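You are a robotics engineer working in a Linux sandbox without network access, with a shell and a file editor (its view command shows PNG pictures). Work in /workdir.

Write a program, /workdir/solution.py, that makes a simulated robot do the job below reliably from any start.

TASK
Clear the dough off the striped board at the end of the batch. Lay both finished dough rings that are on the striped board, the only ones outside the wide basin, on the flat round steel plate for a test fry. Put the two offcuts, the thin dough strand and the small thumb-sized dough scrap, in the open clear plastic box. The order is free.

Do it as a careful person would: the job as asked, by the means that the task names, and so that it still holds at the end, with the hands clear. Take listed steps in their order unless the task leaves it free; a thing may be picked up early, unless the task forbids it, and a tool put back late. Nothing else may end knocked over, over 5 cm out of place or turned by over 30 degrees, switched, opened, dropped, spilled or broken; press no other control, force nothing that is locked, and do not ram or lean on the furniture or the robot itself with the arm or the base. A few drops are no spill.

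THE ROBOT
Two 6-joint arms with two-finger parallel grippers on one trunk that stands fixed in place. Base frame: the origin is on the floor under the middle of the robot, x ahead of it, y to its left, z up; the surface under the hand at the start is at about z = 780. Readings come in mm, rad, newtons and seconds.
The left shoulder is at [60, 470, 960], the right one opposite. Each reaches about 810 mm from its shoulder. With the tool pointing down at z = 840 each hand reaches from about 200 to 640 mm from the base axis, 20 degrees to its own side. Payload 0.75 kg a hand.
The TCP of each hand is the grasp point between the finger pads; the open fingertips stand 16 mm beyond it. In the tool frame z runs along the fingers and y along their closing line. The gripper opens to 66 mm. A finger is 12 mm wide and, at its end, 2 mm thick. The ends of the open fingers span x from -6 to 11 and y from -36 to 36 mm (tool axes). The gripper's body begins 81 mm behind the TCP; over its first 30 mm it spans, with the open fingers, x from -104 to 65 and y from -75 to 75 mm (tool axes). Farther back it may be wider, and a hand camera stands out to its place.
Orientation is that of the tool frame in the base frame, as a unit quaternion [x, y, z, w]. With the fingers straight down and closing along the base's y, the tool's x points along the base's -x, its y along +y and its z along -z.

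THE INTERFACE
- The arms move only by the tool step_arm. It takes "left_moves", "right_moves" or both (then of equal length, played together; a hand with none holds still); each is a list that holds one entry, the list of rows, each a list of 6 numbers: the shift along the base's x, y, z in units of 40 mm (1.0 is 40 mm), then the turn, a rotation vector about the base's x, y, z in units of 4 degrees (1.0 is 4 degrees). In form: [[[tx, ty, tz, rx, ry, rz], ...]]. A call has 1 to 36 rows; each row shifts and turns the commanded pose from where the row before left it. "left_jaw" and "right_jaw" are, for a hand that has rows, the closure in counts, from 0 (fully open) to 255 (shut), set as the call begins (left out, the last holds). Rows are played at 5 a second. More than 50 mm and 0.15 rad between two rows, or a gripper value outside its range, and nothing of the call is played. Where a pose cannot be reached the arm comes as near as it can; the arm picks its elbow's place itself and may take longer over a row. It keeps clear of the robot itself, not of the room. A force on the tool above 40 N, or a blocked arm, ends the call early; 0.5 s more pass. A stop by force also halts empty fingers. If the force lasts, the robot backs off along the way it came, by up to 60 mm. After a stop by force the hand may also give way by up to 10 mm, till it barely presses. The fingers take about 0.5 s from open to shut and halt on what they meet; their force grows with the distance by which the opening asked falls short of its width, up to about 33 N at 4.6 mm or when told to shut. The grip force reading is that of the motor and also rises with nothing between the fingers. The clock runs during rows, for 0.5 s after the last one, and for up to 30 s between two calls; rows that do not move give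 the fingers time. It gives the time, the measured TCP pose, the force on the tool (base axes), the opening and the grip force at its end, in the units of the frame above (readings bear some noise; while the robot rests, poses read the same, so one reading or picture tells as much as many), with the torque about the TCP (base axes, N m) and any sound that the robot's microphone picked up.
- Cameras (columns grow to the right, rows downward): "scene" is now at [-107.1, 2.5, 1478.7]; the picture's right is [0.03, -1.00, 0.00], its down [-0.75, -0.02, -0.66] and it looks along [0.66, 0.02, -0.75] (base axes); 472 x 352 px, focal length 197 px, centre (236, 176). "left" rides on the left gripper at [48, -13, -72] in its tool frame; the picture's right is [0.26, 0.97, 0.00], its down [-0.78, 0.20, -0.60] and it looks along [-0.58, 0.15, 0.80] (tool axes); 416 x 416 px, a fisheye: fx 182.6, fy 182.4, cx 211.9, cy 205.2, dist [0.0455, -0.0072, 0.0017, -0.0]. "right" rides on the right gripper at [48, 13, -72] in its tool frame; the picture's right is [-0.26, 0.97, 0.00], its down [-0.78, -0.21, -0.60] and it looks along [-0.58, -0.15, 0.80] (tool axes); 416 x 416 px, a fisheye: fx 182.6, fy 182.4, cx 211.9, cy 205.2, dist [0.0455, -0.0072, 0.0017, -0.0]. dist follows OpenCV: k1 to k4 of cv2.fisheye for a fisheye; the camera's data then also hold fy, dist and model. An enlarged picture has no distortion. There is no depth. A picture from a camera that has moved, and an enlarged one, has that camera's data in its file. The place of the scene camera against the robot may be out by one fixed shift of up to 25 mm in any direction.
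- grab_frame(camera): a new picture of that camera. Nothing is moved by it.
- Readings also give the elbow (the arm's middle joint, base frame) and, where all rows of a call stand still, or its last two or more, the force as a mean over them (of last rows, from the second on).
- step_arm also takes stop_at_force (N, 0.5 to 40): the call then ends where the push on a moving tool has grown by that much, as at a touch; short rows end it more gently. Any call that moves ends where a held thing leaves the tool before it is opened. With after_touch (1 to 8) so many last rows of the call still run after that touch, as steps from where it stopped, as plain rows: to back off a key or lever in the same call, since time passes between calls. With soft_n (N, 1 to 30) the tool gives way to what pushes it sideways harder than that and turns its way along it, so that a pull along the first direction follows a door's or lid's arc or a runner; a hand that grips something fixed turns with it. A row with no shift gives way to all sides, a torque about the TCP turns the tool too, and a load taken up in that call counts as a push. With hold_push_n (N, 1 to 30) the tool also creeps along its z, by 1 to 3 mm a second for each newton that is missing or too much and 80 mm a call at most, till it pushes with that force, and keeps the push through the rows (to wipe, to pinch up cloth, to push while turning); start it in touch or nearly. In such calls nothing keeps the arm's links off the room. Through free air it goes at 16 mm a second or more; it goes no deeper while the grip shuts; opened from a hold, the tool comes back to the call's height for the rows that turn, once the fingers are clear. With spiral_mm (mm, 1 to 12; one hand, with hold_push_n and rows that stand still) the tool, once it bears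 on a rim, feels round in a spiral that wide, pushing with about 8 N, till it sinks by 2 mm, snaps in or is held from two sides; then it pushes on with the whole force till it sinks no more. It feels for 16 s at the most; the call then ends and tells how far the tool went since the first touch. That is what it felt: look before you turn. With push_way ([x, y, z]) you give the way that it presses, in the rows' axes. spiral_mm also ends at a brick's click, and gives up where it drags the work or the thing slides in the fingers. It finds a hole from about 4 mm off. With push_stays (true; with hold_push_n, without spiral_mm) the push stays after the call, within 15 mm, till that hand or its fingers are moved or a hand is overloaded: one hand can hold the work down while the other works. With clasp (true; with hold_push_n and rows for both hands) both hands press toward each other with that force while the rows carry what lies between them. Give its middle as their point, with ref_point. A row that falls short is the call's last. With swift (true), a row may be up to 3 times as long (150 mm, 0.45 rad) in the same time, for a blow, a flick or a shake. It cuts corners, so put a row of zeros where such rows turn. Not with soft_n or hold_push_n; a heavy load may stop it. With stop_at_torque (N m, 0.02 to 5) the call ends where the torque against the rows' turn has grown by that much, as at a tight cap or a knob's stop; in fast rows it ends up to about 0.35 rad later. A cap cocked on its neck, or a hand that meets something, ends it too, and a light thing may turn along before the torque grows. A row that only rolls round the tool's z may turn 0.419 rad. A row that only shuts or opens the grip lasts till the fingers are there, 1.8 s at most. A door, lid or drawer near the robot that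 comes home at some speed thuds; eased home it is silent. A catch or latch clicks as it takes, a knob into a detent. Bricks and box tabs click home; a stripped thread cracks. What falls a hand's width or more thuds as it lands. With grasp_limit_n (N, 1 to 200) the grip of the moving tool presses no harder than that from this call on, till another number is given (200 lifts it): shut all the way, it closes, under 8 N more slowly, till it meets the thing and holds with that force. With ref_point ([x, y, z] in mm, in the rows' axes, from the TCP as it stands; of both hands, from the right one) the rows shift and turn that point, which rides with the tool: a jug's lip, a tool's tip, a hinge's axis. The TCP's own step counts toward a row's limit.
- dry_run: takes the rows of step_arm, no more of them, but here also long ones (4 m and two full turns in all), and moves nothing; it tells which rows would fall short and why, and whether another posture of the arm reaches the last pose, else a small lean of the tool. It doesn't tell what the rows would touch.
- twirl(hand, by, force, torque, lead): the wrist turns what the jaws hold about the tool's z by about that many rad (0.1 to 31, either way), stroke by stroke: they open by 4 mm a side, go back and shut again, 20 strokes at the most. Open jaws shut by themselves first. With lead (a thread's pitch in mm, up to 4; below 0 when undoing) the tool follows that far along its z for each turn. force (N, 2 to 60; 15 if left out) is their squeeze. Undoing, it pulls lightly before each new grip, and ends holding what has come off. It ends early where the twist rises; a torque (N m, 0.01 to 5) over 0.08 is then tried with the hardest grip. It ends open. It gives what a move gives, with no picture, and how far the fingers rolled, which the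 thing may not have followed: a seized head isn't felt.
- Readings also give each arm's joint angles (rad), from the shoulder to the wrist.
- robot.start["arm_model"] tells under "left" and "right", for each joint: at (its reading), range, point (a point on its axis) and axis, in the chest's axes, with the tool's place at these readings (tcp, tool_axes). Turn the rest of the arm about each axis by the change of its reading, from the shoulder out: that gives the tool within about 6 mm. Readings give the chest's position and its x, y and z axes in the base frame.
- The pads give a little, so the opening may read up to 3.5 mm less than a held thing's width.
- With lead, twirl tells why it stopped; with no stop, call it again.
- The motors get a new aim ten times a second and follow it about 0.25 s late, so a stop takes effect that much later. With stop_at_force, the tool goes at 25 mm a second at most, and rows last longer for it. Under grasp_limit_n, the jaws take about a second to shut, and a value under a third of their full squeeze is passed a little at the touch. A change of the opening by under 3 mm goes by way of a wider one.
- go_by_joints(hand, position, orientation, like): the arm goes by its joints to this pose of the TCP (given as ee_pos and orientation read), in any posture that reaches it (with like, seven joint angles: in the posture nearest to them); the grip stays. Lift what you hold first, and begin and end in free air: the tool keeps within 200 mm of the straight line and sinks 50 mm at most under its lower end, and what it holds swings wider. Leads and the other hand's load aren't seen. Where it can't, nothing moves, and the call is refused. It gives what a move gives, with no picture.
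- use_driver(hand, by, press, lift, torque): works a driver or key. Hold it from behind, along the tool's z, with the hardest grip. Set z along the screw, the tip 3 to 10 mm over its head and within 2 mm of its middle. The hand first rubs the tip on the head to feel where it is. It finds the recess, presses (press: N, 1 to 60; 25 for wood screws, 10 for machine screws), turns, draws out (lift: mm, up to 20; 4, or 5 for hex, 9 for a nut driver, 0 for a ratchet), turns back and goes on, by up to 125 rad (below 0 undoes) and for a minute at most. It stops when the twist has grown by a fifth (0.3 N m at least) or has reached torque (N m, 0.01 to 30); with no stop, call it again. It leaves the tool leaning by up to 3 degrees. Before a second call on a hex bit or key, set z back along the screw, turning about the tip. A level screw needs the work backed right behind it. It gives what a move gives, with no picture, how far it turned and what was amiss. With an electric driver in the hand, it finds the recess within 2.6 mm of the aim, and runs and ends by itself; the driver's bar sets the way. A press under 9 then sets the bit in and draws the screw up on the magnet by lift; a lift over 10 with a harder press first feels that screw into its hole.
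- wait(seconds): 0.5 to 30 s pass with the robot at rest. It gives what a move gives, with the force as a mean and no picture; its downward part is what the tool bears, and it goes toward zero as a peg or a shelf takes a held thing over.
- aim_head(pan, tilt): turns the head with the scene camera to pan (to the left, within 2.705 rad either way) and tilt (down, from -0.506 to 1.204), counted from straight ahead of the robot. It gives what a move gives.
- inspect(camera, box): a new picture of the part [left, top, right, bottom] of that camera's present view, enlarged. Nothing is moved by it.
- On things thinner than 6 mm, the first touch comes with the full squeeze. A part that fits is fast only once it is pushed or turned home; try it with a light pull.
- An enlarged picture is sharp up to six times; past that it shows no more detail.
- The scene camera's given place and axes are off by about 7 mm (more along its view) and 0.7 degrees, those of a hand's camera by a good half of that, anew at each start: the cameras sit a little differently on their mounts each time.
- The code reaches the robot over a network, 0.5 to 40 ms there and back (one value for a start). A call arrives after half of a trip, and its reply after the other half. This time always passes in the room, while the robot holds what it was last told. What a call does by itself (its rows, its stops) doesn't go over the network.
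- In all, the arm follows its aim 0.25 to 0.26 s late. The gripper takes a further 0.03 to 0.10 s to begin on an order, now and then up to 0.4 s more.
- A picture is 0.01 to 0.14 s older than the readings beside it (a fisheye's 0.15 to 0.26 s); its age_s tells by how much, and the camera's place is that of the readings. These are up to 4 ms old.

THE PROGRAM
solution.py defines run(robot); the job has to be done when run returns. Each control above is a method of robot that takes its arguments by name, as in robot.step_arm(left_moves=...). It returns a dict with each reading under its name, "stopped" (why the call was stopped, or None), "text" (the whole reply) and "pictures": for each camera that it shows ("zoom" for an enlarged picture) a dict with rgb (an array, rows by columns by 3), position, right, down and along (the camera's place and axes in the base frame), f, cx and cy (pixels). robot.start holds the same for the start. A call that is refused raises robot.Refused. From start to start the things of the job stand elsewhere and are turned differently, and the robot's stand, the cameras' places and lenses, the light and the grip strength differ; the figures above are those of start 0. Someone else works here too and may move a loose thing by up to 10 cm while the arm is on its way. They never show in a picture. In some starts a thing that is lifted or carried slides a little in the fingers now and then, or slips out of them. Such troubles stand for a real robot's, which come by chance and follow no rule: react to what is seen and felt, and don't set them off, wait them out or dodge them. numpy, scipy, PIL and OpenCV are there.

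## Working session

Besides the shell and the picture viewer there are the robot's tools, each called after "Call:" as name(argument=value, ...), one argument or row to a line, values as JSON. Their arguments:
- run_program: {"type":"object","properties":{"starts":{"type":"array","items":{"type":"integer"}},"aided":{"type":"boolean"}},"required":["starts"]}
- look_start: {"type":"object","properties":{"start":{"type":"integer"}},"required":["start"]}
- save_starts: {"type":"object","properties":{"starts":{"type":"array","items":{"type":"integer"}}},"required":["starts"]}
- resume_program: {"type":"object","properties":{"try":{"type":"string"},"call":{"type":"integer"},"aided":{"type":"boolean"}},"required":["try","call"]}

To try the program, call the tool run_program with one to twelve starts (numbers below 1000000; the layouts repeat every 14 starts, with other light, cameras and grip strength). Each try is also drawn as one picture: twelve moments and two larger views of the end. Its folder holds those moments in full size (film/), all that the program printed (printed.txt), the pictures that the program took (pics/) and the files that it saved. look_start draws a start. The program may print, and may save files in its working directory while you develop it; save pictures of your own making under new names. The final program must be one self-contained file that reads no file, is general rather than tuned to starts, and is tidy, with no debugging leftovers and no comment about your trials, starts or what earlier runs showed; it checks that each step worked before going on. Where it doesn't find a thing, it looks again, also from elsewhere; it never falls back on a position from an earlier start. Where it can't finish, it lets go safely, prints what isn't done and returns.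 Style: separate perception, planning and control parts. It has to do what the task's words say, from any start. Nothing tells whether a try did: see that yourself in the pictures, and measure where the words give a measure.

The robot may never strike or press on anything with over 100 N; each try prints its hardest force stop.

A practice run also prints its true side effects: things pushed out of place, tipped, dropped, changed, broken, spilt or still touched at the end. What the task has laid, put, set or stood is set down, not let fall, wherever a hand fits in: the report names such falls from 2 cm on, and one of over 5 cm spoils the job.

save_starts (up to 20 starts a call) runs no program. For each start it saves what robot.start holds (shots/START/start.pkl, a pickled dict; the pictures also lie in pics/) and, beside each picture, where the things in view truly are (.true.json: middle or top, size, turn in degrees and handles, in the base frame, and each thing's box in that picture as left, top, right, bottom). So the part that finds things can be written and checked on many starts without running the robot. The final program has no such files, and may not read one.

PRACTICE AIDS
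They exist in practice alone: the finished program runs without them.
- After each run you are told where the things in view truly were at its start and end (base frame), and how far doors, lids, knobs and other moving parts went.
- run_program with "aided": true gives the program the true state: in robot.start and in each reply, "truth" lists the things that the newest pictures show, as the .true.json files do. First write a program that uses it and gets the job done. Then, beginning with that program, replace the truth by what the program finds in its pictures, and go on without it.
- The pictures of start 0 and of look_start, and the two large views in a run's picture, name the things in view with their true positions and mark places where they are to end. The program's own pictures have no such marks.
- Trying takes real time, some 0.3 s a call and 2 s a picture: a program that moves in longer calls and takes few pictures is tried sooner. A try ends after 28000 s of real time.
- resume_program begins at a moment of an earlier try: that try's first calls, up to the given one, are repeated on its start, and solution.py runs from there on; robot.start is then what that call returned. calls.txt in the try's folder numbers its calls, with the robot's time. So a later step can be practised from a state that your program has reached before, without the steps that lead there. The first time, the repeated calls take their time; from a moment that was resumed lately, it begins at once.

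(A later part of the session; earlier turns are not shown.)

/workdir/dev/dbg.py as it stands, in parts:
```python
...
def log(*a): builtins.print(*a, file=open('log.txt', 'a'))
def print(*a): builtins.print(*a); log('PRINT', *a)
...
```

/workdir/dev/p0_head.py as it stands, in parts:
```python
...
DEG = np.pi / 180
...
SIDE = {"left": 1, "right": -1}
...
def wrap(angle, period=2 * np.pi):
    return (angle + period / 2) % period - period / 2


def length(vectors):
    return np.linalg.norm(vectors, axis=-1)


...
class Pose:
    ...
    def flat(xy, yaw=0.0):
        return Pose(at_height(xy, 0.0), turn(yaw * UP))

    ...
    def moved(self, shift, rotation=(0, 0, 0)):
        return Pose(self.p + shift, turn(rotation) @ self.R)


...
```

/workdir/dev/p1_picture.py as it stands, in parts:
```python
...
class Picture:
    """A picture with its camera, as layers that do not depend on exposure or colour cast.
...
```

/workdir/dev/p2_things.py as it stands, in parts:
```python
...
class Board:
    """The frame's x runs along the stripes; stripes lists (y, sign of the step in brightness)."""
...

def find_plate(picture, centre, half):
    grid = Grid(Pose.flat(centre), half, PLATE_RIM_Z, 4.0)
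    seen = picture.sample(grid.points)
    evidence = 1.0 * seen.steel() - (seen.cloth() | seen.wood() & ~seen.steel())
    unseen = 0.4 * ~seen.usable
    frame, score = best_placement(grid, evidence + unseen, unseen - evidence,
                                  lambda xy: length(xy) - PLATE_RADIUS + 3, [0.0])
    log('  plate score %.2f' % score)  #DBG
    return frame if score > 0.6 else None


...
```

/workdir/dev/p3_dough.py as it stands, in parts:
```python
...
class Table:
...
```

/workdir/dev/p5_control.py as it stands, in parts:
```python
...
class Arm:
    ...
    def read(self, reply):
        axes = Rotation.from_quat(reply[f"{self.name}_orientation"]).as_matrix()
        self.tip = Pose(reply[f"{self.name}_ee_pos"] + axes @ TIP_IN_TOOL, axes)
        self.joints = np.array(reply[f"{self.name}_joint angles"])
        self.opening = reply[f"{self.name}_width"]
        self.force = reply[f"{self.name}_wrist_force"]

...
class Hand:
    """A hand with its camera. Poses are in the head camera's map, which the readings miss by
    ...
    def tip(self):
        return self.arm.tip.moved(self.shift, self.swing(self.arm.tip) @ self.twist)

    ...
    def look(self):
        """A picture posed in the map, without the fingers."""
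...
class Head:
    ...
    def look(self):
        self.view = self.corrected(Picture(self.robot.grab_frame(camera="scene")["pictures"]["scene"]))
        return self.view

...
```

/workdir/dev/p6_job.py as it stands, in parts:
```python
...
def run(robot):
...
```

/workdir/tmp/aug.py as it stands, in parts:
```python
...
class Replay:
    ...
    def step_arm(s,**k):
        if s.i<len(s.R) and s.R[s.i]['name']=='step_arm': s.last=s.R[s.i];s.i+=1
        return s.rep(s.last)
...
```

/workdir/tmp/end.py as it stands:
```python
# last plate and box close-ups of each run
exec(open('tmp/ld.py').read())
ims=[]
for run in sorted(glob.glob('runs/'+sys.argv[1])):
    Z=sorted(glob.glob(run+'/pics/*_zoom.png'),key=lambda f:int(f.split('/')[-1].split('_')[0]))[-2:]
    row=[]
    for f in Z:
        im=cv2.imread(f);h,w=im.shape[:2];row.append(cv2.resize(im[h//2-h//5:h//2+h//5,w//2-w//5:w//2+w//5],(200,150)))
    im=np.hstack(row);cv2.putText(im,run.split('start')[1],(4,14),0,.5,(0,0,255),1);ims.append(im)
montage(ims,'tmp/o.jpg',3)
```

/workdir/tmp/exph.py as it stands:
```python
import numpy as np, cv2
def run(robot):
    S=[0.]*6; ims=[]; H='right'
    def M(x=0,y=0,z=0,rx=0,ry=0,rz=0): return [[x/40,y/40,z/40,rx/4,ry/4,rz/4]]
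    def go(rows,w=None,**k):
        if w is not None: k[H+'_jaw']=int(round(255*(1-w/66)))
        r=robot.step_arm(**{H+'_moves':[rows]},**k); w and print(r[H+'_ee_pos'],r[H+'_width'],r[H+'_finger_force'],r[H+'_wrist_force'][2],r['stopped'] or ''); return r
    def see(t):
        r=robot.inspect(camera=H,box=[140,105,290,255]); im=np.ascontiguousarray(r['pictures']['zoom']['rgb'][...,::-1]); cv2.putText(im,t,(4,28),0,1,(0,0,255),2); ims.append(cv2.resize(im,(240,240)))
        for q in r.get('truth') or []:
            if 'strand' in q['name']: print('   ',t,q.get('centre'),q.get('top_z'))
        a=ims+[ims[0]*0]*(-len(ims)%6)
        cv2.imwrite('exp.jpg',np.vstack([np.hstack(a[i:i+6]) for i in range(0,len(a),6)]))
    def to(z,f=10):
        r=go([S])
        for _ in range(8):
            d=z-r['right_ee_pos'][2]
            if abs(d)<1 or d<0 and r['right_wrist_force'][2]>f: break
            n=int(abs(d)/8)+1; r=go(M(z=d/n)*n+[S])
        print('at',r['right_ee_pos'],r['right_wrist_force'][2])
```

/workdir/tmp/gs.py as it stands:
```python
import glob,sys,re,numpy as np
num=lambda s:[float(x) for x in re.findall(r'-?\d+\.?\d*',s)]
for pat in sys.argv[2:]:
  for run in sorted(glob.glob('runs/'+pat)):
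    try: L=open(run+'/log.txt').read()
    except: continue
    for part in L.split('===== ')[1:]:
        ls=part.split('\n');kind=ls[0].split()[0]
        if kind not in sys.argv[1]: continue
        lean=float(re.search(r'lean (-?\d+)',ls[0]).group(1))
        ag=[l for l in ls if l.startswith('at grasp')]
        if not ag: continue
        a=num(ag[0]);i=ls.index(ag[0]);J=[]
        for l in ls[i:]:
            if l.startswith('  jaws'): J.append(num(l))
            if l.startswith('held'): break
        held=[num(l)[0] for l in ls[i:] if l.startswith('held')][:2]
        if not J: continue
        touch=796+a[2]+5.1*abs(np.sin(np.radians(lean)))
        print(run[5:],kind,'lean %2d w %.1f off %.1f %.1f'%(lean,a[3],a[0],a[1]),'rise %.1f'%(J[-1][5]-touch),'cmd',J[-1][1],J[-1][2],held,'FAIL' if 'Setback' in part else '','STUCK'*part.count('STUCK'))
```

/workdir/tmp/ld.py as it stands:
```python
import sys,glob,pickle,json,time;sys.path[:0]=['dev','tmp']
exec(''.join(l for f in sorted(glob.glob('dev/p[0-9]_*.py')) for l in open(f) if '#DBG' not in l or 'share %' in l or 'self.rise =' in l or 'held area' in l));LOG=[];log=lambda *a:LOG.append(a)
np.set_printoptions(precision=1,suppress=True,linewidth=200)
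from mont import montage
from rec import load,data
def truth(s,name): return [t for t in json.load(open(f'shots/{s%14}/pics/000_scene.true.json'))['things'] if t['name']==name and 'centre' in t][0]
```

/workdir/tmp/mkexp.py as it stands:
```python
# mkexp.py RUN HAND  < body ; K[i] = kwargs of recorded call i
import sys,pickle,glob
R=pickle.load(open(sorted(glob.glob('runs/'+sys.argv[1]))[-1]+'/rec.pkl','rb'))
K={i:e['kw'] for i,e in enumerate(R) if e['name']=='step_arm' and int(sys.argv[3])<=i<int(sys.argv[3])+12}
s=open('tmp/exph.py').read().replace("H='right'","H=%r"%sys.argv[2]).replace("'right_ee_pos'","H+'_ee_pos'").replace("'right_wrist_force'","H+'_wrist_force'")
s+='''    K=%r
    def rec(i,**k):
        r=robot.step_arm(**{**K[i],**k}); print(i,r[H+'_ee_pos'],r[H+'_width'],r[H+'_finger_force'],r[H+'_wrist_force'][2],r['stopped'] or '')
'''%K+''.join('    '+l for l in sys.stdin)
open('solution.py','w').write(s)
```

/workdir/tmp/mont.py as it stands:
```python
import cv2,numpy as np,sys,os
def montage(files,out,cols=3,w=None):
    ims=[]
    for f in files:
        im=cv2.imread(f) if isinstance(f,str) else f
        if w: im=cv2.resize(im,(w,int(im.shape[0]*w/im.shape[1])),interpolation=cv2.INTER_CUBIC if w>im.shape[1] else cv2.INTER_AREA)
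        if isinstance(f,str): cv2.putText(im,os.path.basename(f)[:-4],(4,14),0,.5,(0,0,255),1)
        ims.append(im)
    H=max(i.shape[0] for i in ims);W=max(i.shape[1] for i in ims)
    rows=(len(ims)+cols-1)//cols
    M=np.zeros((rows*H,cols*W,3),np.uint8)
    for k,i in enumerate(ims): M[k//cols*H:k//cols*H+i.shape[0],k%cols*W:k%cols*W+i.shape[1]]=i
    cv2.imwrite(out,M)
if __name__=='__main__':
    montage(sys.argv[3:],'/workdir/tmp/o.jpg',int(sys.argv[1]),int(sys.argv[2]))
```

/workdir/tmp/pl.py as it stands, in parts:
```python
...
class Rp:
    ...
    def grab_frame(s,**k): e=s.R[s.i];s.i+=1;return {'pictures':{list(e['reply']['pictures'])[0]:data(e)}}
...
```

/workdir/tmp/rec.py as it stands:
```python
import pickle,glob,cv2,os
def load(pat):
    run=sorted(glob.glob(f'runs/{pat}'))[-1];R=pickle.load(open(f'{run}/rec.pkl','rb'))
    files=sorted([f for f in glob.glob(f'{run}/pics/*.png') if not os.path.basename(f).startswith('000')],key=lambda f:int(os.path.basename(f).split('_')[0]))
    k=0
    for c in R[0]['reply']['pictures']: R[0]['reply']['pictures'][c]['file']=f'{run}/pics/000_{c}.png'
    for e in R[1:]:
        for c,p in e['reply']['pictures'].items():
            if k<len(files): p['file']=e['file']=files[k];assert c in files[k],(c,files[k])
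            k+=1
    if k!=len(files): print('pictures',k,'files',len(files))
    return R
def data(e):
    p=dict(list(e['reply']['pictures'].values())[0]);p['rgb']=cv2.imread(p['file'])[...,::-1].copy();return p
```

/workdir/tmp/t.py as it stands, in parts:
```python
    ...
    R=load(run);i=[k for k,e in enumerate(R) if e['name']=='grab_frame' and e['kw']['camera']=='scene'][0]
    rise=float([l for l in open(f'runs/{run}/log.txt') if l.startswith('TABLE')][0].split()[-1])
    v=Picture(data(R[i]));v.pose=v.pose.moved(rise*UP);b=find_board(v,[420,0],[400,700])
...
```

```bash
cd /workdir && python tmp/gs.py ring,strand,scrap '048*' | cut -c1-130 | sed 's/048_start//' | sort -k2,2 -s; python tmp/end.py '048*'
```

```text
218 ring lean 18 w 22.3 off 0.1 -0.6 rise -0.3 cmd 17.8 17.1 [162.5, 144.5]  
218 ring lean  1 w 24.5 off 0.8 -0.0 rise 0.1 cmd 19.6 19.1 [169.25, 147.5]  
309 ring lean 12 w 22.7 off -1.8 2.1 rise -0.3 cmd 18.2 18.0 [162.25, 152.75]  
309 ring lean  2 w 24.5 off 0.4 1.0 rise -0.4 cmd 19.6 19.8 [171.75, 157.75]  
312 ring lean 16 w 22.6 off -0.4 0.2 rise 0.1 cmd 18.1 18.3 [164.0, 150.25]  
312 ring lean  2 w 24.8 off 0.7 0.1 rise 0.0 cmd 19.9 19.7 [189.5, 161.25]  
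313 ring lean 28 w 22.4 off -1.9 0.1 rise -0.3 cmd 17.9 18.1 [83.0, 82.5]  
313 ring lean 10 w 24.8 off 0.4 0.4 rise 0.0 cmd 19.8 20.3 [159.25, 141.75]  
316 ring lean 15 w 22.3 off 0.8 0.6 rise -0.2 cmd 17.8 18.2 [157.5, 143.0]  
316 ring lean  1 w 24.7 off 0.6 0.4 rise 0.1 cmd 19.8 19.4 [178.75, 157.5]  STUCK
453 ring lean 21 w 23.2 off -0.5 -0.3 rise 0.2 cmd 18.5 18.5 [134.75, 121.5]  
453 ring lean 11 w 25.3 off 0.3 0.8 rise 0.1 cmd 20.3 19.9 [177.75, 153.0]  
497 ring lean 14 w 22.0 off 0.6 0.7 rise 0.2 cmd 17.6 18.1 [161.5, 152.75]  
497 ring lean  1 w 24.7 off -0.2 -0.3 rise 0.2 cmd 19.7 19.8 [183.5, 159.75]  
218 scrap lean  0 w 22.4 off 0.5 -0.9 rise 0.1 cmd 16.8 22.3 [309.0, 315.25]  
309 scrap lean  0 w 21.1 off 0.8 0.7 rise 0.1 cmd 15.8 15.8 [363.0, 355.25]  
312 scrap lean  0 w 22.0 off -1.0 0.5 rise -0.3 cmd 16.5 16.5 [287.0, 271.5] FAIL 
313 scrap lean  0 w 22.4 off -0.6 0.3 rise 0.4 cmd 16.8 16.7 [295.0, 332.0]  
316 scrap lean  0 w 22.0 off -0.0 -1.2 rise 0.1 cmd 16.5 16.3 [306.25, 323.5]  
453 scrap lean  0 w 21.5 off -0.4 0.6 rise 0.3 cmd 16.1 14.6 [265.75, 279.75]  
497 scrap lean  0 w 20.8 off 0.5 -0.5 rise 0.0 cmd 15.6 13.8 [299.5, 324.75]  
218 strand lean  6 w 5.2 off 0.2 0.1 rise 0.7 cmd 2.0 0.6 [93.75, 43.0]  STUCKSTUCKSTUCKSTUCKSTUCK
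309 strand lean 11 w 5.7 off -1.1 -0.5 rise -0.2 cmd 2.1 2.5 [108.5, 98.5]  
312 strand lean  7 w 7.3 off 0.1 1.4 rise 0.2 cmd 2.8 1.4 [103.25, 86.75]  STUCK
312 strand lean  0 w 20.6 off -0.8 -1.7 rise -16.0 cmd 4.2 4.3 [233.5, 212.25] FAIL 
312 strand lean  0 w 20.7 off 0.3 -0.3 rise -16.0 cmd 4.2 4.3 [235.75, 240.5] FAIL STUCK
312 strand lean  0 w 5.6 off -0.6 0.2 rise -15.8 cmd 2.1 1.4 [8.5, 12.0] FAIL 
312 strand lean  0 w 2.4 off 0.1 -0.6 rise -16.0 cmd 0.9 0.0 [11.0, 21.0] FAIL 
312 strand lean -8 w 7.2 off 0.4 -1.3 rise -16.0 cmd 2.7 1.2 [78.0, 1.75] FAIL 
312 strand lean  0 w 5.6 off 0.3 -0.2 rise -16.1 cmd 2.1 2.0 [13.25, 0.0] FAIL 
312 strand lean  0 w 5.4 off -0.1 -0.7 rise -16.1 cmd 2.0 2.3 [46.25, 0.0] FAIL 
313 strand lean 21 w 5.7 off 2.1 -0.0 rise 0.2 cmd 2.2 0.9 [57.5, 76.5]  
316 strand lean  8 w 5.3 off 0.2 -0.1 rise 0.6 cmd 2.0 1.9 [63.75, 63.5]  
453 strand lean 22 w 6.2 off -1.3 -1.8 rise -0.0 cmd 2.4 2.0 [0.0] FAIL 
453 strand lean 17 w 24.1 off 2.1 1.4 rise -0.1 cmd 4.2 3.9 [142.0, 0.0] FAIL 
497 strand lean 14 w 5.8 off -1.4 0.9 rise -0.1 cmd 2.2 2.4 [108.5, 109.0]  
```

View /workdir/tmp/o.jpg

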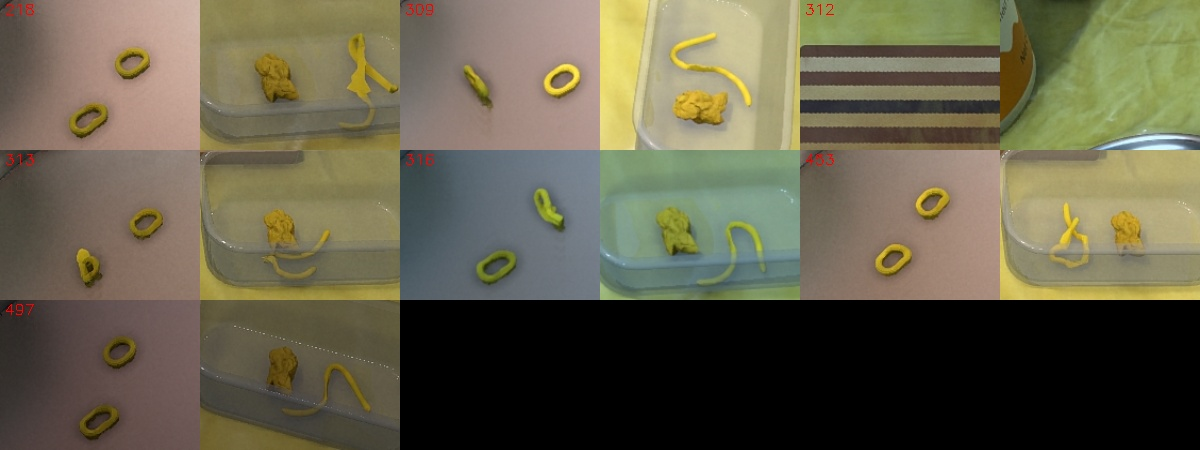

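```bash
cd /workdir && awk '/===== strand/{f=1} f' runs/048_start312/log.txt | grep -v -E 'share|score' | awk '/at grasp/{f=1} f' | cut -c1-150 | head -48
```

```text
at grasp [0.1 1.4 0.2] width 7.3
  jaws 200 13.0 13.3 [490.  -92.4 796.9] [5.1, 4.8, 9.8]
  jaws 200 9.6 10.7 [490.2 -92.6 796.9] [10.9, 10.0, 9.7]
  jaws 200 6.2 7.0 [490.2 -92.8 796.9] [-4.2, -2.9, 7.7]
  jaws 200 2.8 1.4 [490.1 -92.3 797. ] [-3.6, -3.6, 6.0]
  mv r 15 [493.7 -82.  943.3] err [ 3.1  3.3 -2.2] [-0.1  0.1 -0. ] sl [-1.1 -0.5] F [7.5, 6.8, -4.9] w 2.0
  pic 133 ['zoom'] hold
held area 103.25
  mv r 21 [ 268.4 -172.4  943.3] err [-2.4 -1.   9.7] [ 1.   0.1 -0.3] sl [-1.1  0.5] F [9.3, 12.9, -1.2] w 2.0
  pic 135 ['zoom'] hold
held area 86.75
  pic 136 ['scene'] 
again [-0.1 -0.6  0. ] 0.43574577789561647
  mv r 15 [ 268.4 -172.4  804.3] err [1.1 7.5 6. ] [ 1.5 -0.6 -0.2] sl [1.1 0.5] F [0.9, 1.6, 2.1] w 2.0
  mv r 5 [ 268.4 -172.4  788.3] err [ 6.7 -2.2 10.8] [ 0.3 -0.9  1.4] sl [1.1 0.5] F [3.1, -0.6, 37.0] w 0.9
ODD 139 ['stopped in row 1 (right hand): the force on the tool passed its limit at 54 N (the readings are from after the stop); the commanded pose is 
  jaws 200 18.9 7.0 [ 273.7 -188.9  799.1] [-0.9, -2.0, 0.5]
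  mv r 6 [ 277.3 -178.5  833.1] err [1.8 1.5 2.9] [ 0.3 -0.5  0. ] sl [-1.1 -0.5] F [0.7, 0.9, -9.7] w 7.0
  pic 141 ['zoom'] hold
  jaws 200 23.0 22.9 [ 275.6 -187.1  836.2] [2.3, 0.7, -8.0]
  pic 143 ['zoom'] hold
cling 107.25 96.0
STUCK
  jaws 200 18.9 19.1 [ 275.9 -186.6  836.7] [0.1, -0.5, -9.4]
  mv r 10 [ 268.4 -172.4  790.3] err [-2.1 -2.7 -2.4] [-0.3  0.2  0. ] sl [1.1 0.5] F [1.8, 1.0, 6.8] w 19.1
  mv r 1 [ 266.3 -175.1  786. ] err [-0.7 -0.8 -0.6] [-0.   0.1  0. ] sl [1.1 0.5] F [1.3, 1.3, 6.8] w 19.1
  touch 1.0 0.0
  mv r 1 [ 265.5 -175.9  783.4] err [-0.1 -0.   0.1] [-0.1 -0.  -0. ] sl [1.1 0.5] F [-0.2, 0.0, 6.1] w 19.1
  touch -0.9 0.1
  mv r 1 [ 265.4 -175.9  781.5] err [0.1 0.2 0. ] [-0. -0. -0.] sl [1.1 0.5] F [1.1, 0.3, 6.2] w 19.1
  touch -2.9 0.1
  mv r 1 [ 265.5 -175.7  779.5] err [0.1 0.  1. ] [-0. -0. -0.] sl [1.1 0.5] F [0.5, -0.1, 8.9] w 19.1
  touch -3.9 1.1
  mv r 1 [ 265.6 -175.7  778.5] err [0.5 0.4 1.9] [ 0.1 -0.2  0. ] sl [1.1 0.5] F [-0.3, -1.1, 16.0] w 19.1
  touch -4.0 3.0
  jaws 200 7.9 8.4 [ 262.5 -185.9  780. ] [0.2, -2.4, 8.4]
  jaws 200 28.9 28.4 [ 262.5 -186.   780. ] [0.3, -2.3, 7.2]
  jaws 200 18.9 18.6 [ 261.4 -186.2  780.1] [-3.5, -5.7, 6.7]
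  mv r 9 [ 264.9 -175.9  833.1] err [2.6 4.5 3.1] [ 0.5 -0.3 -0.4] sl [-1.1 -0.5] F [2.8, 4.0, -8.9] w 18.6
  pic 156 ['zoom'] hold
  jaws 200 34.6 34.5 [ 264.1 -181.6  836.3] [3.2, 4.4, -7.4]
  pic 158 ['zoom'] hold
cling 20.25 0.0
  mv r 4 [ 267.7 -171.3  874.1] err [-0.7 -1.1 -1.4] [-0.1  0.1  0.1] sl [-1.1 -0.5] F [0.5, 0.6, -9.5] w 34.5
  pic 160 ['right'] 
  mv r 3 [ 267.  -172.4  911.3] err [ 0.5  0.6 -0.5] [ 0.  -0.1 -0. ] sl [-1.1 -0.5] F [0.8, 1.6, -9.9] w 34.5
  mv r 13 [ 270. -320. 1085.] err [-0.3 -0.4  4.4] [ 0.7  0.3 -0.3] sl [-1.1 -0.5] F [2.7, 2.9, -6.7] w 34.5
  pic 163 ['scene'] 
```

```bash
cd /workdir && awk '/pic 163/{f=1} f' runs/048_start312/log.txt | grep -v -E 'share|  pic|touch' | cut -c1-260 | sed 's/the force on the tool passed its limit//; s/(the readings.*//' | head -34; python - <<'E'
exec(open('tmp/ld.py').read())
R=load('048_start312')
montage([R[i]['file'] for i in (135,141,158,160,163,166)],'tmp/o.jpg',3,400)
E
```

```text
  plate score 0.88
  box score 0.72
TABLE [486.  -67.4] [343.3 211.5] [ 285.  -271.4] 148 rise -6.2
VIEWS [[('scrap', 'board', 749, 1, [443, -178])], [('ring', 'plate', 281, 1, [374, 206]), ('ring', 'plate', 325, 1, [322, 216])], [('ring', 'board', 249, 0, [439, -178]), ('strand', 'cloth', 614, 1, [266, -199])], []] ['strand', 'scrap']
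===== strand right [ 262.1 -209.5  780. ] yaw -18 lean 0 w 21.8
  mv r 15 [ 410.4 -181.1  911.3] err [ 0.3 -0.3 -7.2] [-0.4  0.4  0.3] sl [ 1.1 -0.5] F [-10.9, -10.1, -0.4] w 38.6
locate [ 407.9 -190.   906.3] shift [-2.8 -8.7  2.1] twist [1.3 0.9 3.3] level -0.1
  mv r 9 [ 264.9 -200.8  908.9] err [-0.9 -0.8  3.5] [-0.  -0.1 -0.2] sl [-1.1  0.5] F [9.4, 11.6, 0.0] w 38.6
ODD 170 ['stopped in row 7 (right hand):  at 56 N 
  mv r 7 [ 264.9 -200.8  828.9] err [ 3.6  6.  42.4] [ 1.8 -1.1 -0.1] sl [ 0.7 -0. ] F [-0.6, 0.2, 1.1] w 38.6
ODD 171 ['stopped in row 5 (right hand):  at 42 N 
  mv r 6 [ 264.9 -200.8  828.9] err [ 7.6 13.6 44.6] [ 5.4 -3.9 -0.2] sl [ 0.7 -0. ] F [-0.5, 0.0, 3.7] w 38.3
ODD 172 ['stopped in row 5 (right hand):  at 42 N 
  mv r 6 [ 264.9 -200.8  828.9] err [ 8.3 15.7 46.2] [ 6.5 -4.3 -0.3] sl [ 0.7 -0. ] F [1.9, 3.7, 4.6] w 40.0
ODD 173 ['stopped in row 6 (right hand):  at 40 N 
  mv r 7 [ 264.9 -200.8  828.9] err [ 8.7 16.5 47.7] [ 6.9 -4.4 -0.4] sl [ 0.7 -0. ] F [-0.5, -2.0, 0.4] w 40.0
PRINT Setback: the right arm stopped in row 6 (right hand):  at 40 N 
  mv r 2 [ 273.6 -184.3  908.9] err [1.  0.4 3.2] [ 0.4 -0.5 -0.2] sl [-1.1 -0.5] F [0.8, 2.0, -10.3] w 38.0
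  mv r 13 [ 270. -320. 1085.] err [-1.5  0.8  2.2] [1.  1.9 0.2] sl [-1.1 -0.5] F [0.9, 2.5, -7.5] w 38.0
  plate score 0.88
  box score 0.73
TABLE [486.1 -67.4] [343.6 211.5] [ 286.7 -267.9] 148 rise -6.1
VIEWS [[('scrap', 'board', 752, 1, [443, -178])], [('ring', 'plate', 285, 1, [374, 206]), ('ring', 'plate', 323, 1, [322, 216])], [('ring', 'board', 412, 0, [441, -179]), ('strand', 'cloth', 599, 1, [267, -197])], []] ['strand', 'scrap']
===== strand right [ 268.2 -206.7  780. ] yaw -18 lean 0 w 24.4
  mv r 15 [ 409.6 -182.7  908.9] err [ 1.  -0.4 -6.8] [-0.7  0.9  0.1] sl [ 1.1 -0.5] F [-11.3, -10.8, -0.1] w 40.9
locate [ 407.6 -191.5  903.9] shift [-3.1 -8.4  1.9] twist [1.1 0.9 3.3] level -1.0
  mv r 8 [ 271.3 -198.3  909.1] err [ 0.7 -0.7  3.3] [ 0.1 -0.6 -0.2] sl [-1.1  0.5] F [10.5, 10.8, -1.8] w 40.9
ODD 183 ['stopped in row 7 (right hand):  at 57 N 
  mv r 7 [ 271.3 -198.3  829.1] err [ 4.9  9.8 42.5] [ 2.6 -2.1  0.1] sl [ 0.7 -0. ] F [1.0, 0.1, 1.9] w 40.9
ODD 184 ['stopped in row 5 (right hand):  at 40 N 
  mv r 6 [ 271.3 -198.3  829.1] err [ 6.3 12.9 44.5] [ 5.3 -3.7  0.1] sl [ 0.7 -0. ] F [1.1, 1.4, 3.7] w 40.9
ODD 185 ['stopped in row 5 (right hand):  at 41 N 
  mv r 6 [ 271.3 -198.3  829.1] err [ 7.5 15.4 46.2] [ 6.1 -4.2 -0.1] sl [ 0.7 -0. ] F [0.4, -1.2, 2.0] w 42.3
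ODD 186 ['stopped in row 6 (right hand):  at 40 N 
```

View /workdir/tmp/o.jpg

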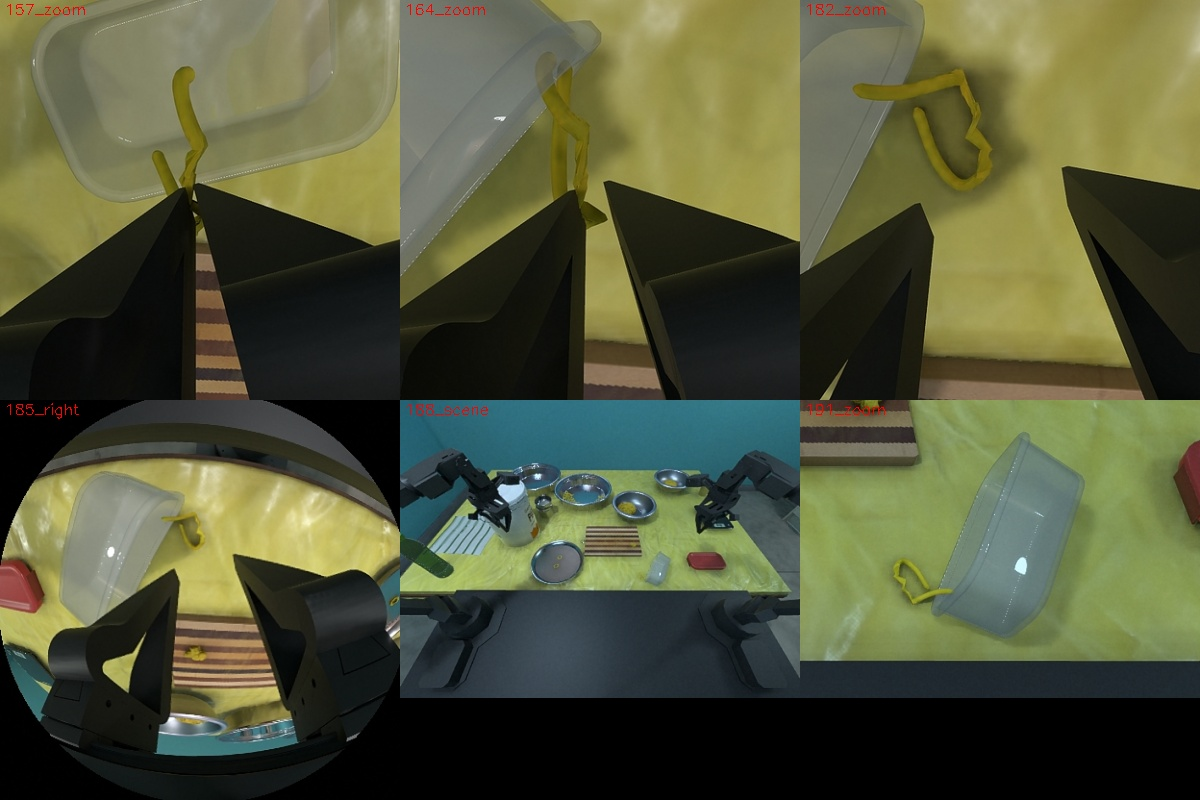

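```bash
cd /workdir && python tmp/mkexp.py 048_start312 right 134 <<'E'
def box(t,r):
    for q in r.get('truth') or []:
        if 'box' in q['name']: print(t,q.get('centre'),q.get('turn'),q.get('top_z'))
box('start',robot.grab_frame(camera='scene'))
rows=K[137]['right_moves'][0]; print(np.round(np.array(rows)[:3,:3]*40).tolist())
for i in range(0,16,3):
    r=go(rows[i:i+3]); see(str(i)); box(r['right_ee_pos'],robot.grab_frame(camera='scene'))
E
```

```text
(no output)
```

Call:
resume_program(
  try="048_start312",
  call=136,
  aided=true,
)

```text
start 312: the program crashed; ended at 160 s after 17 calls; force stops 0; side effects: food box tipped; food box was pushed out of place; food box is still touched; strand is still touched; picture: runs/049_start312/film.png
truly, at the start (base frame, mm): steel plate top [350.0, 220.0, 784.0], turned -90.0 degrees; dough ring middle [430.0, 60.0, 798.0]; dough strand middle [491.0, -90.0, 798.0]; food box middle [264.0, -160.0, 810.0], turned 109.0 degrees; dough scrap middle [448.0, -171.0, 804.0]; steel plate middle [350.0, 220.0, 792.0], turned -90.0 degrees; pail lid middle [551.0, 469.0, 1048.0], turned -90.0 degrees; striped board middle [490.0, -57.0, 788.0], turned -90.0 degrees; white pail middle [551.0, 469.0, 916.0], turned -90.0 degrees; pail handle middle [486.0, 552.0, 982.0], turned to -0.0 degrees (shut 0.0, open 200.0); small steel dish middle [724.0, 350.0, 869.0], turned -90.0 degrees; small steel tin lid middle [723.0, 354.0, 846.0], turned -90.0 degrees; small steel tin middle [723.0, 354.0, 815.0], turned -90.0 degrees
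truly, at the end (base frame, mm): dough ring middle [325.0, 225.0, 786.0]; steel plate top [350.0, 220.0, 784.0], turned -90.0 degrees; dough ring middle [377.0, 215.0, 786.0]; dough strand middle [257.0, -188.0, 801.0]; food box middle [270.0, -228.0, 856.0], turned 126.0 degrees; dough scrap middle [448.0, -171.0, 804.0]; striped board middle [490.0, -56.0, 788.0], turned -90.0 degrees; pail lid middle [551.0, 469.0, 1048.0], turned -90.0 degrees; pail handle middle [486.0, 552.0, 982.0], turned to -0.0 degrees (shut 0.0, open 200.0); steel plate middle [350.0, 220.0, 792.0], turned -90.0 degrees; lid middle [350.0, -520.0, 798.0], turned -90.0 degrees; white pail middle [551.0, 469.0, 916.0], turned -90.0 degrees; bottle cap middle [290.0, 750.0, 1028.0], turned -90.0 degrees
truly, parts that move: pail handle turns from 0 (shut) to 200 (open) degrees: -0 at the start, -0 to -0 on the way, -0 at the end
start [264.0, -160.0, 810.0] None None
[[1.0, 2.0, -24.0], [0.0, -0.0, -10.0], [0.0, -0.0, -10.0]]
    0 [263.0, -179.0, 903.0] 923.0
[268.0, -173.2, 937.2] [264.0, -160.0, 810.0] None None
    3 [263.0, -178.0, 874.0] 895.0
[268.6, -172.6, 908.4] [274.0, -218.0, 810.0] None None
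    6 [263.0, -180.0, 847.0] 865.0
[268.9, -172.2, 878.5] [279.0, -247.0, 810.0] None None
    9 [263.0, -179.0, 830.0] 845.0
[270.7, -168.1, 855.9] [280.0, -245.0, 815.0] None None
    12 [260.0, -186.0, 804.0] 814.0
[270.6, -165.9, 825.5] [271.0, -228.0, 857.0] None None
Traceback (most recent call last):
  File "solution.py", line 30, in run
    r=go(rows[i:i+3]); see(str(i)); box(r['right_ee_pos'],robot.grab_frame(camera='scene'))
  File "solution.py", line 7, in go
    r=robot.step_arm(**{H+'_moves':[rows]},**k); w and print(r[H+'_ee_pos'],r[H+'_width'],r[H+'_finger_force'],r[H+'_wrist_force'][2],r['stopped'] or ''); return r
Refused: the rows must be a list of 1 to 36 entries
```

View /workdir/runs/049_start312/exp.jpg

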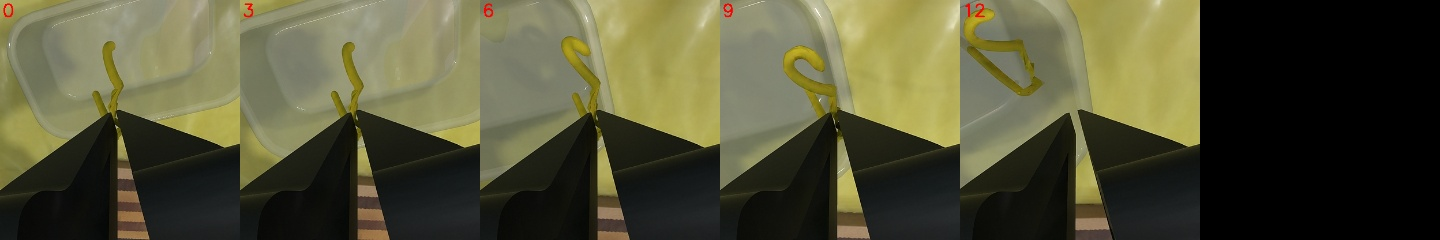

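```bash
cd /workdir && cat > tmp/hp.py <<'E'
# helper: iterate over the pictures of a run with the hand state and table as logged
import re
num=lambda s:np.array([float(x) for x in re.findall(r'-?\d+\.?\d*(?:e[-+]\d+)?',s)])
class Rb:
    def __init__(s,R): s.start=dict(R[0]['reply']);s.start['pictures']={c:dict(p,rgb=cv2.imread(p['file'])[...,::-1]) for c,p in R[0]['reply']['pictures'].items()}
    def inspect(s,**k): return {'pictures':{list(s.e['reply']['pictures'])[0]:data(s.e)}}
    grab_frame=inspect
def walk(run):
    R=load(run[5:]);rb=Rb(R);H={n:Hand(rb,n) for n in SIDE};L=open(run+'/log.txt').read().split('\n');h=T=None
    for n,g in H.items():
        g.tint=Picture(data([e for e in R[1:] if e['name']=='grab_frame' and e['kw']['camera']==n][0])).tint
        v=num([l for l in L if l.startswith('calib '+n) and 'None' not in l][-1]);g.mount=g.mount.moved(v[:3],v[3:]*DEG)
    for l in L:
        if l.startswith('TABLE'): v=num(l);T=Table(Board(Pose.flat(v[:2],90*DEG)),Pose.flat(v[2:4]),Pose.flat(v[4:6],v[6]*DEG))
        if l.startswith('====='): h=H[l.split()[2]]
        if l.startswith('locate ['): v=num(l);h.shift,h.twist=v[3:6],v[6:9]*DEG
        if l.startswith('  pic') and h:
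            i=int(l.split()[1]);j=max(k for k in range(i) if R[k]['name']=='step_arm');h.arm.read(R[j]['reply']);rb.e=R[i]
            yield i,R[i],h,T
E
cat > tmp/hb.py <<'E'
exec(open('tmp/ld.py').read());exec(open('tmp/hp.py').read())
src=open('dev/p2_things.py').read();exec(src[src.index('def find_plate'):])
import multiprocessing as mp
cv2.setNumThreads(1)
def one(run):
    o=[]
    for i,e,h,T in walk(run):
        if e['name']=='grab_frame' and e['kw']['camera']==h.name:
            for g,f in (('box',find_box),('plate',find_plate)):
                F=getattr(T,g)
                if length((h.tip.p-F.p)[:2])<65:
                    q=f(h.look(),F.p,280);o.append((g,run[5:],i,float(LOG[-1][0].split()[-1]),h.tip.p[2],length(q.p-F.p) if q else 999,abs(wrap(q.yaw-F.yaw,np.pi))/DEG if q else 0))
    return o
with mp.Pool() as P: O=sum(P.map(one,sum([sorted(glob.glob('runs/'+a)) for a in sys.argv[1:]],[])),[])
for g in ('box','plate'):
    A=[o for o in O if o[0]==g];print(g,len(A));np.set_printoptions(precision=2);print(np.percentile([a[3:] for a in A],[0,10,50,90,100],axis=0).T)
    for a in sorted(A,key=lambda a:-a[5])[:6]: print(a[1:3],np.array(a[3:]))
E
nproc; python tmp/hb.py '043*' '033*' '023*'
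```

```text
2multiprocessing.pool.RemoteTraceback: 
"""
Traceback (most recent call last):
  File "/workdir/tmp/hb.py", line 7, in one
    for i,e,h,T in walk(run):
                   ~~~~^^^^^
  File "<string>", line 12, in walk
  File "<string>", line 130, in moved
  File "<string>", line 70, in turn
  File "scipy/spatial/transform/_rotation.pyx", line 1280, in scipy.spatial.transform._rotation.Rotation.from_rotvec
ValueError: Expected `rot_vec` to have shape (3,) or (N, 3), got (0,)
"""

The above exception was the direct cause of the following exception:

Traceback (most recent call last):
  File "/workdir/tmp/hb.py", line 14, in <module>
    with mp.Pool() as P: O=sum(P.map(one,sum([sorted(glob.glob('runs/'+a)) for a in sys.argv[1:]],[])),[])
                               ~~~~~^^^^^^^^^^^^^^^^^^^^^^^^^^^^^^^^^^^^^^^^^^^^^^^^^^^^^^^^^^^^^^^^^^
ValueError: Expected `rot_vec` to have shape (3,) or (N, 3), got (0,)
```

```bash
cd /workdir && python tmp/hb.py '043*' '033*' '048_start[24]*' '048_start30*' '041_start4*' 2>&1 | tail -22
```

```text
box 47
[[  0.46   0.52   0.58   0.63   0.78]
 [858.17 860.6  861.91 863.27 930.62]
 [  0.86   1.64   4.94 999.   999.  ]
 [  0.     0.     1.     3.97  22.14]]
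('043_start312', 143) [  0.55 861.67 999.     0.  ]
('043_start316', 202) [  0.55 862.1  999.     0.  ]
('043_start459', 182) [  0.52 863.66 999.     0.  ]
('043_start6', 151) [  0.46 862.79 999.     0.  ]
('043_start6', 186) [  0.47 864.67 999.     0.  ]
('033_start310', 184) [  0.52 861.36 999.     0.  ]
plate 48
[[  0.66   0.69   0.75   0.77   0.78]
 [860.61 862.26 864.76 866.98 869.08]
 [  0.86   2.03   4.27   6.82  12.77]
 [  0.     0.     0.     0.     0.  ]]
('043_start218', 108) [  0.73 866.74  12.77   0.  ]
('041_start407', 95) [  0.77 866.54   7.95   0.  ]
('033_start310', 60) [  0.7  863.97   7.8    0.  ]
('043_start497', 54) [  0.77 864.69   7.23   0.  ]
('048_start218', 55) [  0.75 861.64   7.06   0.  ]
('033_start218', 55) [  0.75 862.97   6.71   0.  ]
```

```bash
cd /workdir && cat > tmp/rv.py <<'E'
exec(open('tmp/ld.py').read())
ims=[]
for a in sys.argv[1:]:
    run,k=a.split(':');R=load(run);part=open(glob.glob(f'runs/{run}')[0]+'/log.txt').read().split('===== ')[int(k)]
    ids=[int(l.split()[1]) for l in part.split('\n') if l.startswith('  pic') and 'hold' in l][:4]
    print(a);print('\n'.join(l[:110] for l in part.split('\n') if l.startswith(('  jaws','  lift','ODD','cling'))))
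    for i in (ids+ids[-1:]*4)[:4]:
        im=cv2.imread(R[i]['file']);h=im.shape[0];im=im[h//6:-h//6,h//6:-h//6].copy();cv2.putText(im,f"{run[9:]}:{i}",(4,28),0,1,(0,0,255),2);ims.append(im)
montage(ims,'tmp/o.jpg',4,280)
E
python tmp/rv.py 048_start309:1 048_start313:1 048_start316:2
```

```text
048_start309:1
  lift -0.2
  jaws 200 28.4 28.1 [501.   73.5 797.6] [-3.1, 1.8, 2.4]
  jaws 200 25.0 24.8 [501.3  73.  797.4] [-3.2, 2.1, 3.8]
  jaws 200 21.6 21.2 [501.7  72.5 797.7] [5.4, -5.8, 4.4]
  jaws 200 18.2 18.0 [500.8  72.9 797.3] [-3.0, 2.5, 2.5]
  lift -0.0
  lift 3.9
  jaws 200 36.0 36.0 [317.3 240.  789.8] [3.7, -2.2, -8.2]
  jaws 200 52.0 52.2 [319.7 237.4 826. ] [-0.1, 2.1, -9.4]
cling 17.0 0.0
048_start313:1
  lift 0.1
  jaws 200 28.1 28.1 [570.9  48.7 798. ] [0.9, 0.2, 0.9]
  jaws 200 24.7 25.3 [570.6  48.6 797.8] [0.5, 0.9, 2.6]
  jaws 200 21.3 21.5 [570.5  48.6 797.8] [0.9, 0.9, 2.5]
  jaws 200 17.9 18.1 [569.9  48.8 798. ] [-10.2, 10.1, 3.4]
  lift 0.2
  lift 4.0
  jaws 200 36.1 35.9 [387.1 217.2 790.5] [2.4, -2.5, -8.9]
048_start316:2
  lift 0.1
  jaws 200 30.0 30.2 [425.7  55.8 797.6] [-2.8, 1.6, 3.0]
  jaws 200 26.6 26.4 [425.5  55.8 797.6] [9.3, -9.9, 5.5]
  jaws 200 23.2 23.5 [425.2  56.8 797.6] [0.5, -3.2, 4.5]
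  jaws 200 19.8 19.4 [425.1  56.7 797.6] [-7.8, 8.2, 2.3]
  lift 0.2
  lift 0.2
  lift 3.2
  jaws 200 37.4 37.4 [371.6 216.1 789.5] [3.8, -3.6, -7.7]
  jaws 200 53.4 53.3 [374.7 213.6 824.9] [-2.5, 2.0, -8.7]
cling 76.5 32.0
  jaws 200 37.4 37.4 [375.2 213.7 825.3] [3.7, -2.9, -6.5]
  jaws 200 26.4 26.6 [372.1 216.2 785. ] [-2.4, 2.2, 7.7]
  jaws 200 47.4 47.3 [371.1 214.5 785. ] [0.0, -1.8, 9.6]
  jaws 200 37.4 37.4 [371.5 215.2 785. ] [2.2, -1.3, 9.1]
  jaws 200 53.2 53.3 [372.5 214.  824. ] [3.0, -2.3, -8.5]
cling 71.25 0.0
```

View /workdir/tmp/o.jpg

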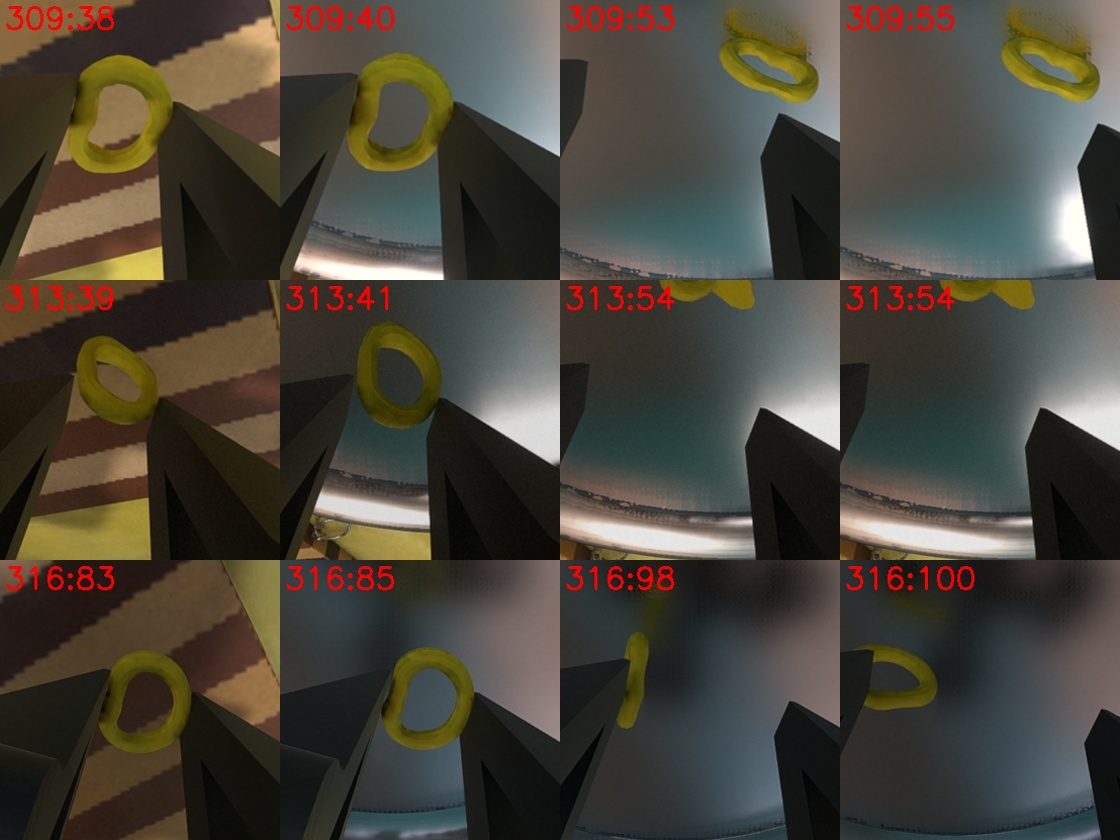

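```bash
cd /workdir && python tmp/mkexp.py 043_start218 left 28 <<'E'
J=lambda w:int(round(255*(1-w/66)))
def trace(w0,w,f):
    o=[]
    for n in (2,3,4,5,6,7,8,10,14):
        t0=robot.step_arm(left_moves=[[S]*4],left_jaw=J(w0),grasp_limit_n=200)['time_s']
        r=robot.step_arm(left_moves=[(M(rz=0.1)+M(rz=-0.1))*(n//2)+[S]*(n%2)],left_jaw=J(w),grasp_limit_n=f);o.append('%.1f:%.1f'%(r['time_s']-t0,r['left_width']))
    print(f,r['left_ee_pos'][2],r['left_wrist_force'][2],*o,file=open('log.txt','a'))
go(M(z=30)+M(z=10)+M(y=-25)*2+[S]);go(M(z=-10)*4+[S])
for dz in (0,-3,-5):
    go(M(z=dz)+[S])
    for f in (7,4,1): trace(39,17.6,f)
E
```

```text
(no output)
```

Call:
resume_program(
  try="043_start218",
  call=32,
)

```text
start 218: the program ran to its end; ended at 325 s after 167 calls; force stops 0; side effects: board is still touched; picture: runs/050_start218/film.png
truly, at the start (base frame, mm): dough ring middle [510.0, 60.0, 798.0]; steel plate top [350.0, 220.0, 784.0], turned -90.0 degrees; dough ring middle [430.0, 60.0, 798.0]; dough strand middle [491.0, -90.0, 798.0]; food box middle [264.0, -142.0, 810.0], turned -86.0 degrees; dough scrap middle [448.0, -171.0, 804.0]; pail lid middle [550.0, 470.0, 1048.0], turned -90.0 degrees; white pail middle [550.0, 470.0, 916.0], turned -90.0 degrees; pail handle middle [486.0, 552.0, 982.0], turned to -0.0 degrees (shut 0.0, open 200.0); steel plate middle [350.0, 220.0, 792.0], turned -90.0 degrees; striped board middle [490.0, -57.0, 788.0], turned -90.0 degrees; hanging ring middle [487.0, 105.0, 785.0], turned to -0.4 degrees (shut -1.0, open 100.0); small steel dish middle [724.0, 350.0, 869.0], turned -90.0 degrees; small steel tin lid middle [723.0, 355.0, 846.0], turned -90.0 degrees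; small steel tin middle [723.0, 355.0, 815.0], turned -90.0 degrees
truly, at the end (base frame, mm): dough ring middle [519.0, 64.0, 798.0]; steel plate top [350.0, 220.0, 784.0], turned -90.0 degrees; dough ring middle [440.0, 66.0, 798.0]; dough strand middle [498.0, -86.0, 798.0]; food box middle [264.0, -142.0, 810.0], turned -86.0 degrees; dough scrap middle [454.0, -165.0, 804.0]; striped board middle [498.0, -52.0, 788.0], turned -90.0 degrees; hanging ring middle [496.0, 109.0, 785.0], turned to -0.5 degrees (shut -1.0, open 100.0); steel plate middle [350.0, 220.0, 792.0], turned -90.0 degrees; dough lump middle [730.0, -162.0, 812.0]; steel mixing bowl middle [735.0, -202.0, 821.0], turned -90.0 degrees; lid middle [350.0, -520.0, 798.0], turned -90.0 degrees; small steel tin middle [723.0, 355.0, 815.0], turned -90.0 degrees; small steel dish middle [724.0, 350.0, 869.0], turned -90.0 degrees; small steel tin lid middle [723.0, 355.0, 846.0], turned -90.0 degrees; wide steel basin middle [913.0, 125.0, 820.0], turned -90.0 degrees
truly, parts that move: pail handle turns from 0 (shut) to 200 (open) degrees: -0 at the start, -0 to -0 on the way, -0 at the end; hanging ring turns from -1 (shut) to 100 (open) degrees: -0.4 at the start, -0.5 to -0.4 on the way, -0.5 at the end
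```

```bash
cd /workdir && cat runs/050*/log.txt
```

```text
7 814.9 5.2 0.9:27.0 1.1:23.8 1.4:18.6 2.1:17.1 1.7:18.6 1.9:18.0 2.7:19.4 3.3:19.1 3.8:19.7
4 814.6 8.7 0.9:27.5 1.2:24.9 1.4:21.5 1.5:18.3 1.7:18.8 2.0:18.3 2.1:17.7 2.5:18.8 3.4:18.3
1 816.4 -0.2 1.0:27.3 1.1:33.6 1.3:20.6 1.7:17.4 1.7:18.3 1.9:15.4 2.1:16.5 2.6:17.4 3.3:17.4
7 814.8 3.4 1.5:17.7 1.2:25.2 1.4:20.3 1.6:18.6 1.7:17.7 1.9:18.0 2.1:18.3 3.0:18.8 3.4:18.0
4 815.0 4.3 0.9:27.8 1.9:18.0 1.3:22.9 1.5:18.8 1.7:18.3 1.9:19.4 2.7:17.1 3.0:17.4 3.8:18.3
1 815.0 1.3 1.1:24.4 1.8:15.4 1.9:20.9 1.5:18.3 1.7:18.3 1.9:23.8 2.3:20.3 2.5:17.4 3.4:18.0
7 814.7 6.6 1.6:18.6 1.1:24.6 1.8:19.1 1.5:20.6 1.8:18.0 2.4:19.4 2.1:19.1 3.0:17.7 3.4:17.4
4 814.9 5.0 1.1:27.3 1.1:25.8 1.4:22.3 1.6:20.0 1.7:18.6 1.9:17.1 2.1:17.1 2.5:18.3 3.3:16.8
1 814.9 3.7 1.1:26.7 1.3:32.5 1.3:27.0 2.0:20.9 1.7:24.9 2.4:26.1 2.1:30.7 2.5:36.0 3.5:17.1
```

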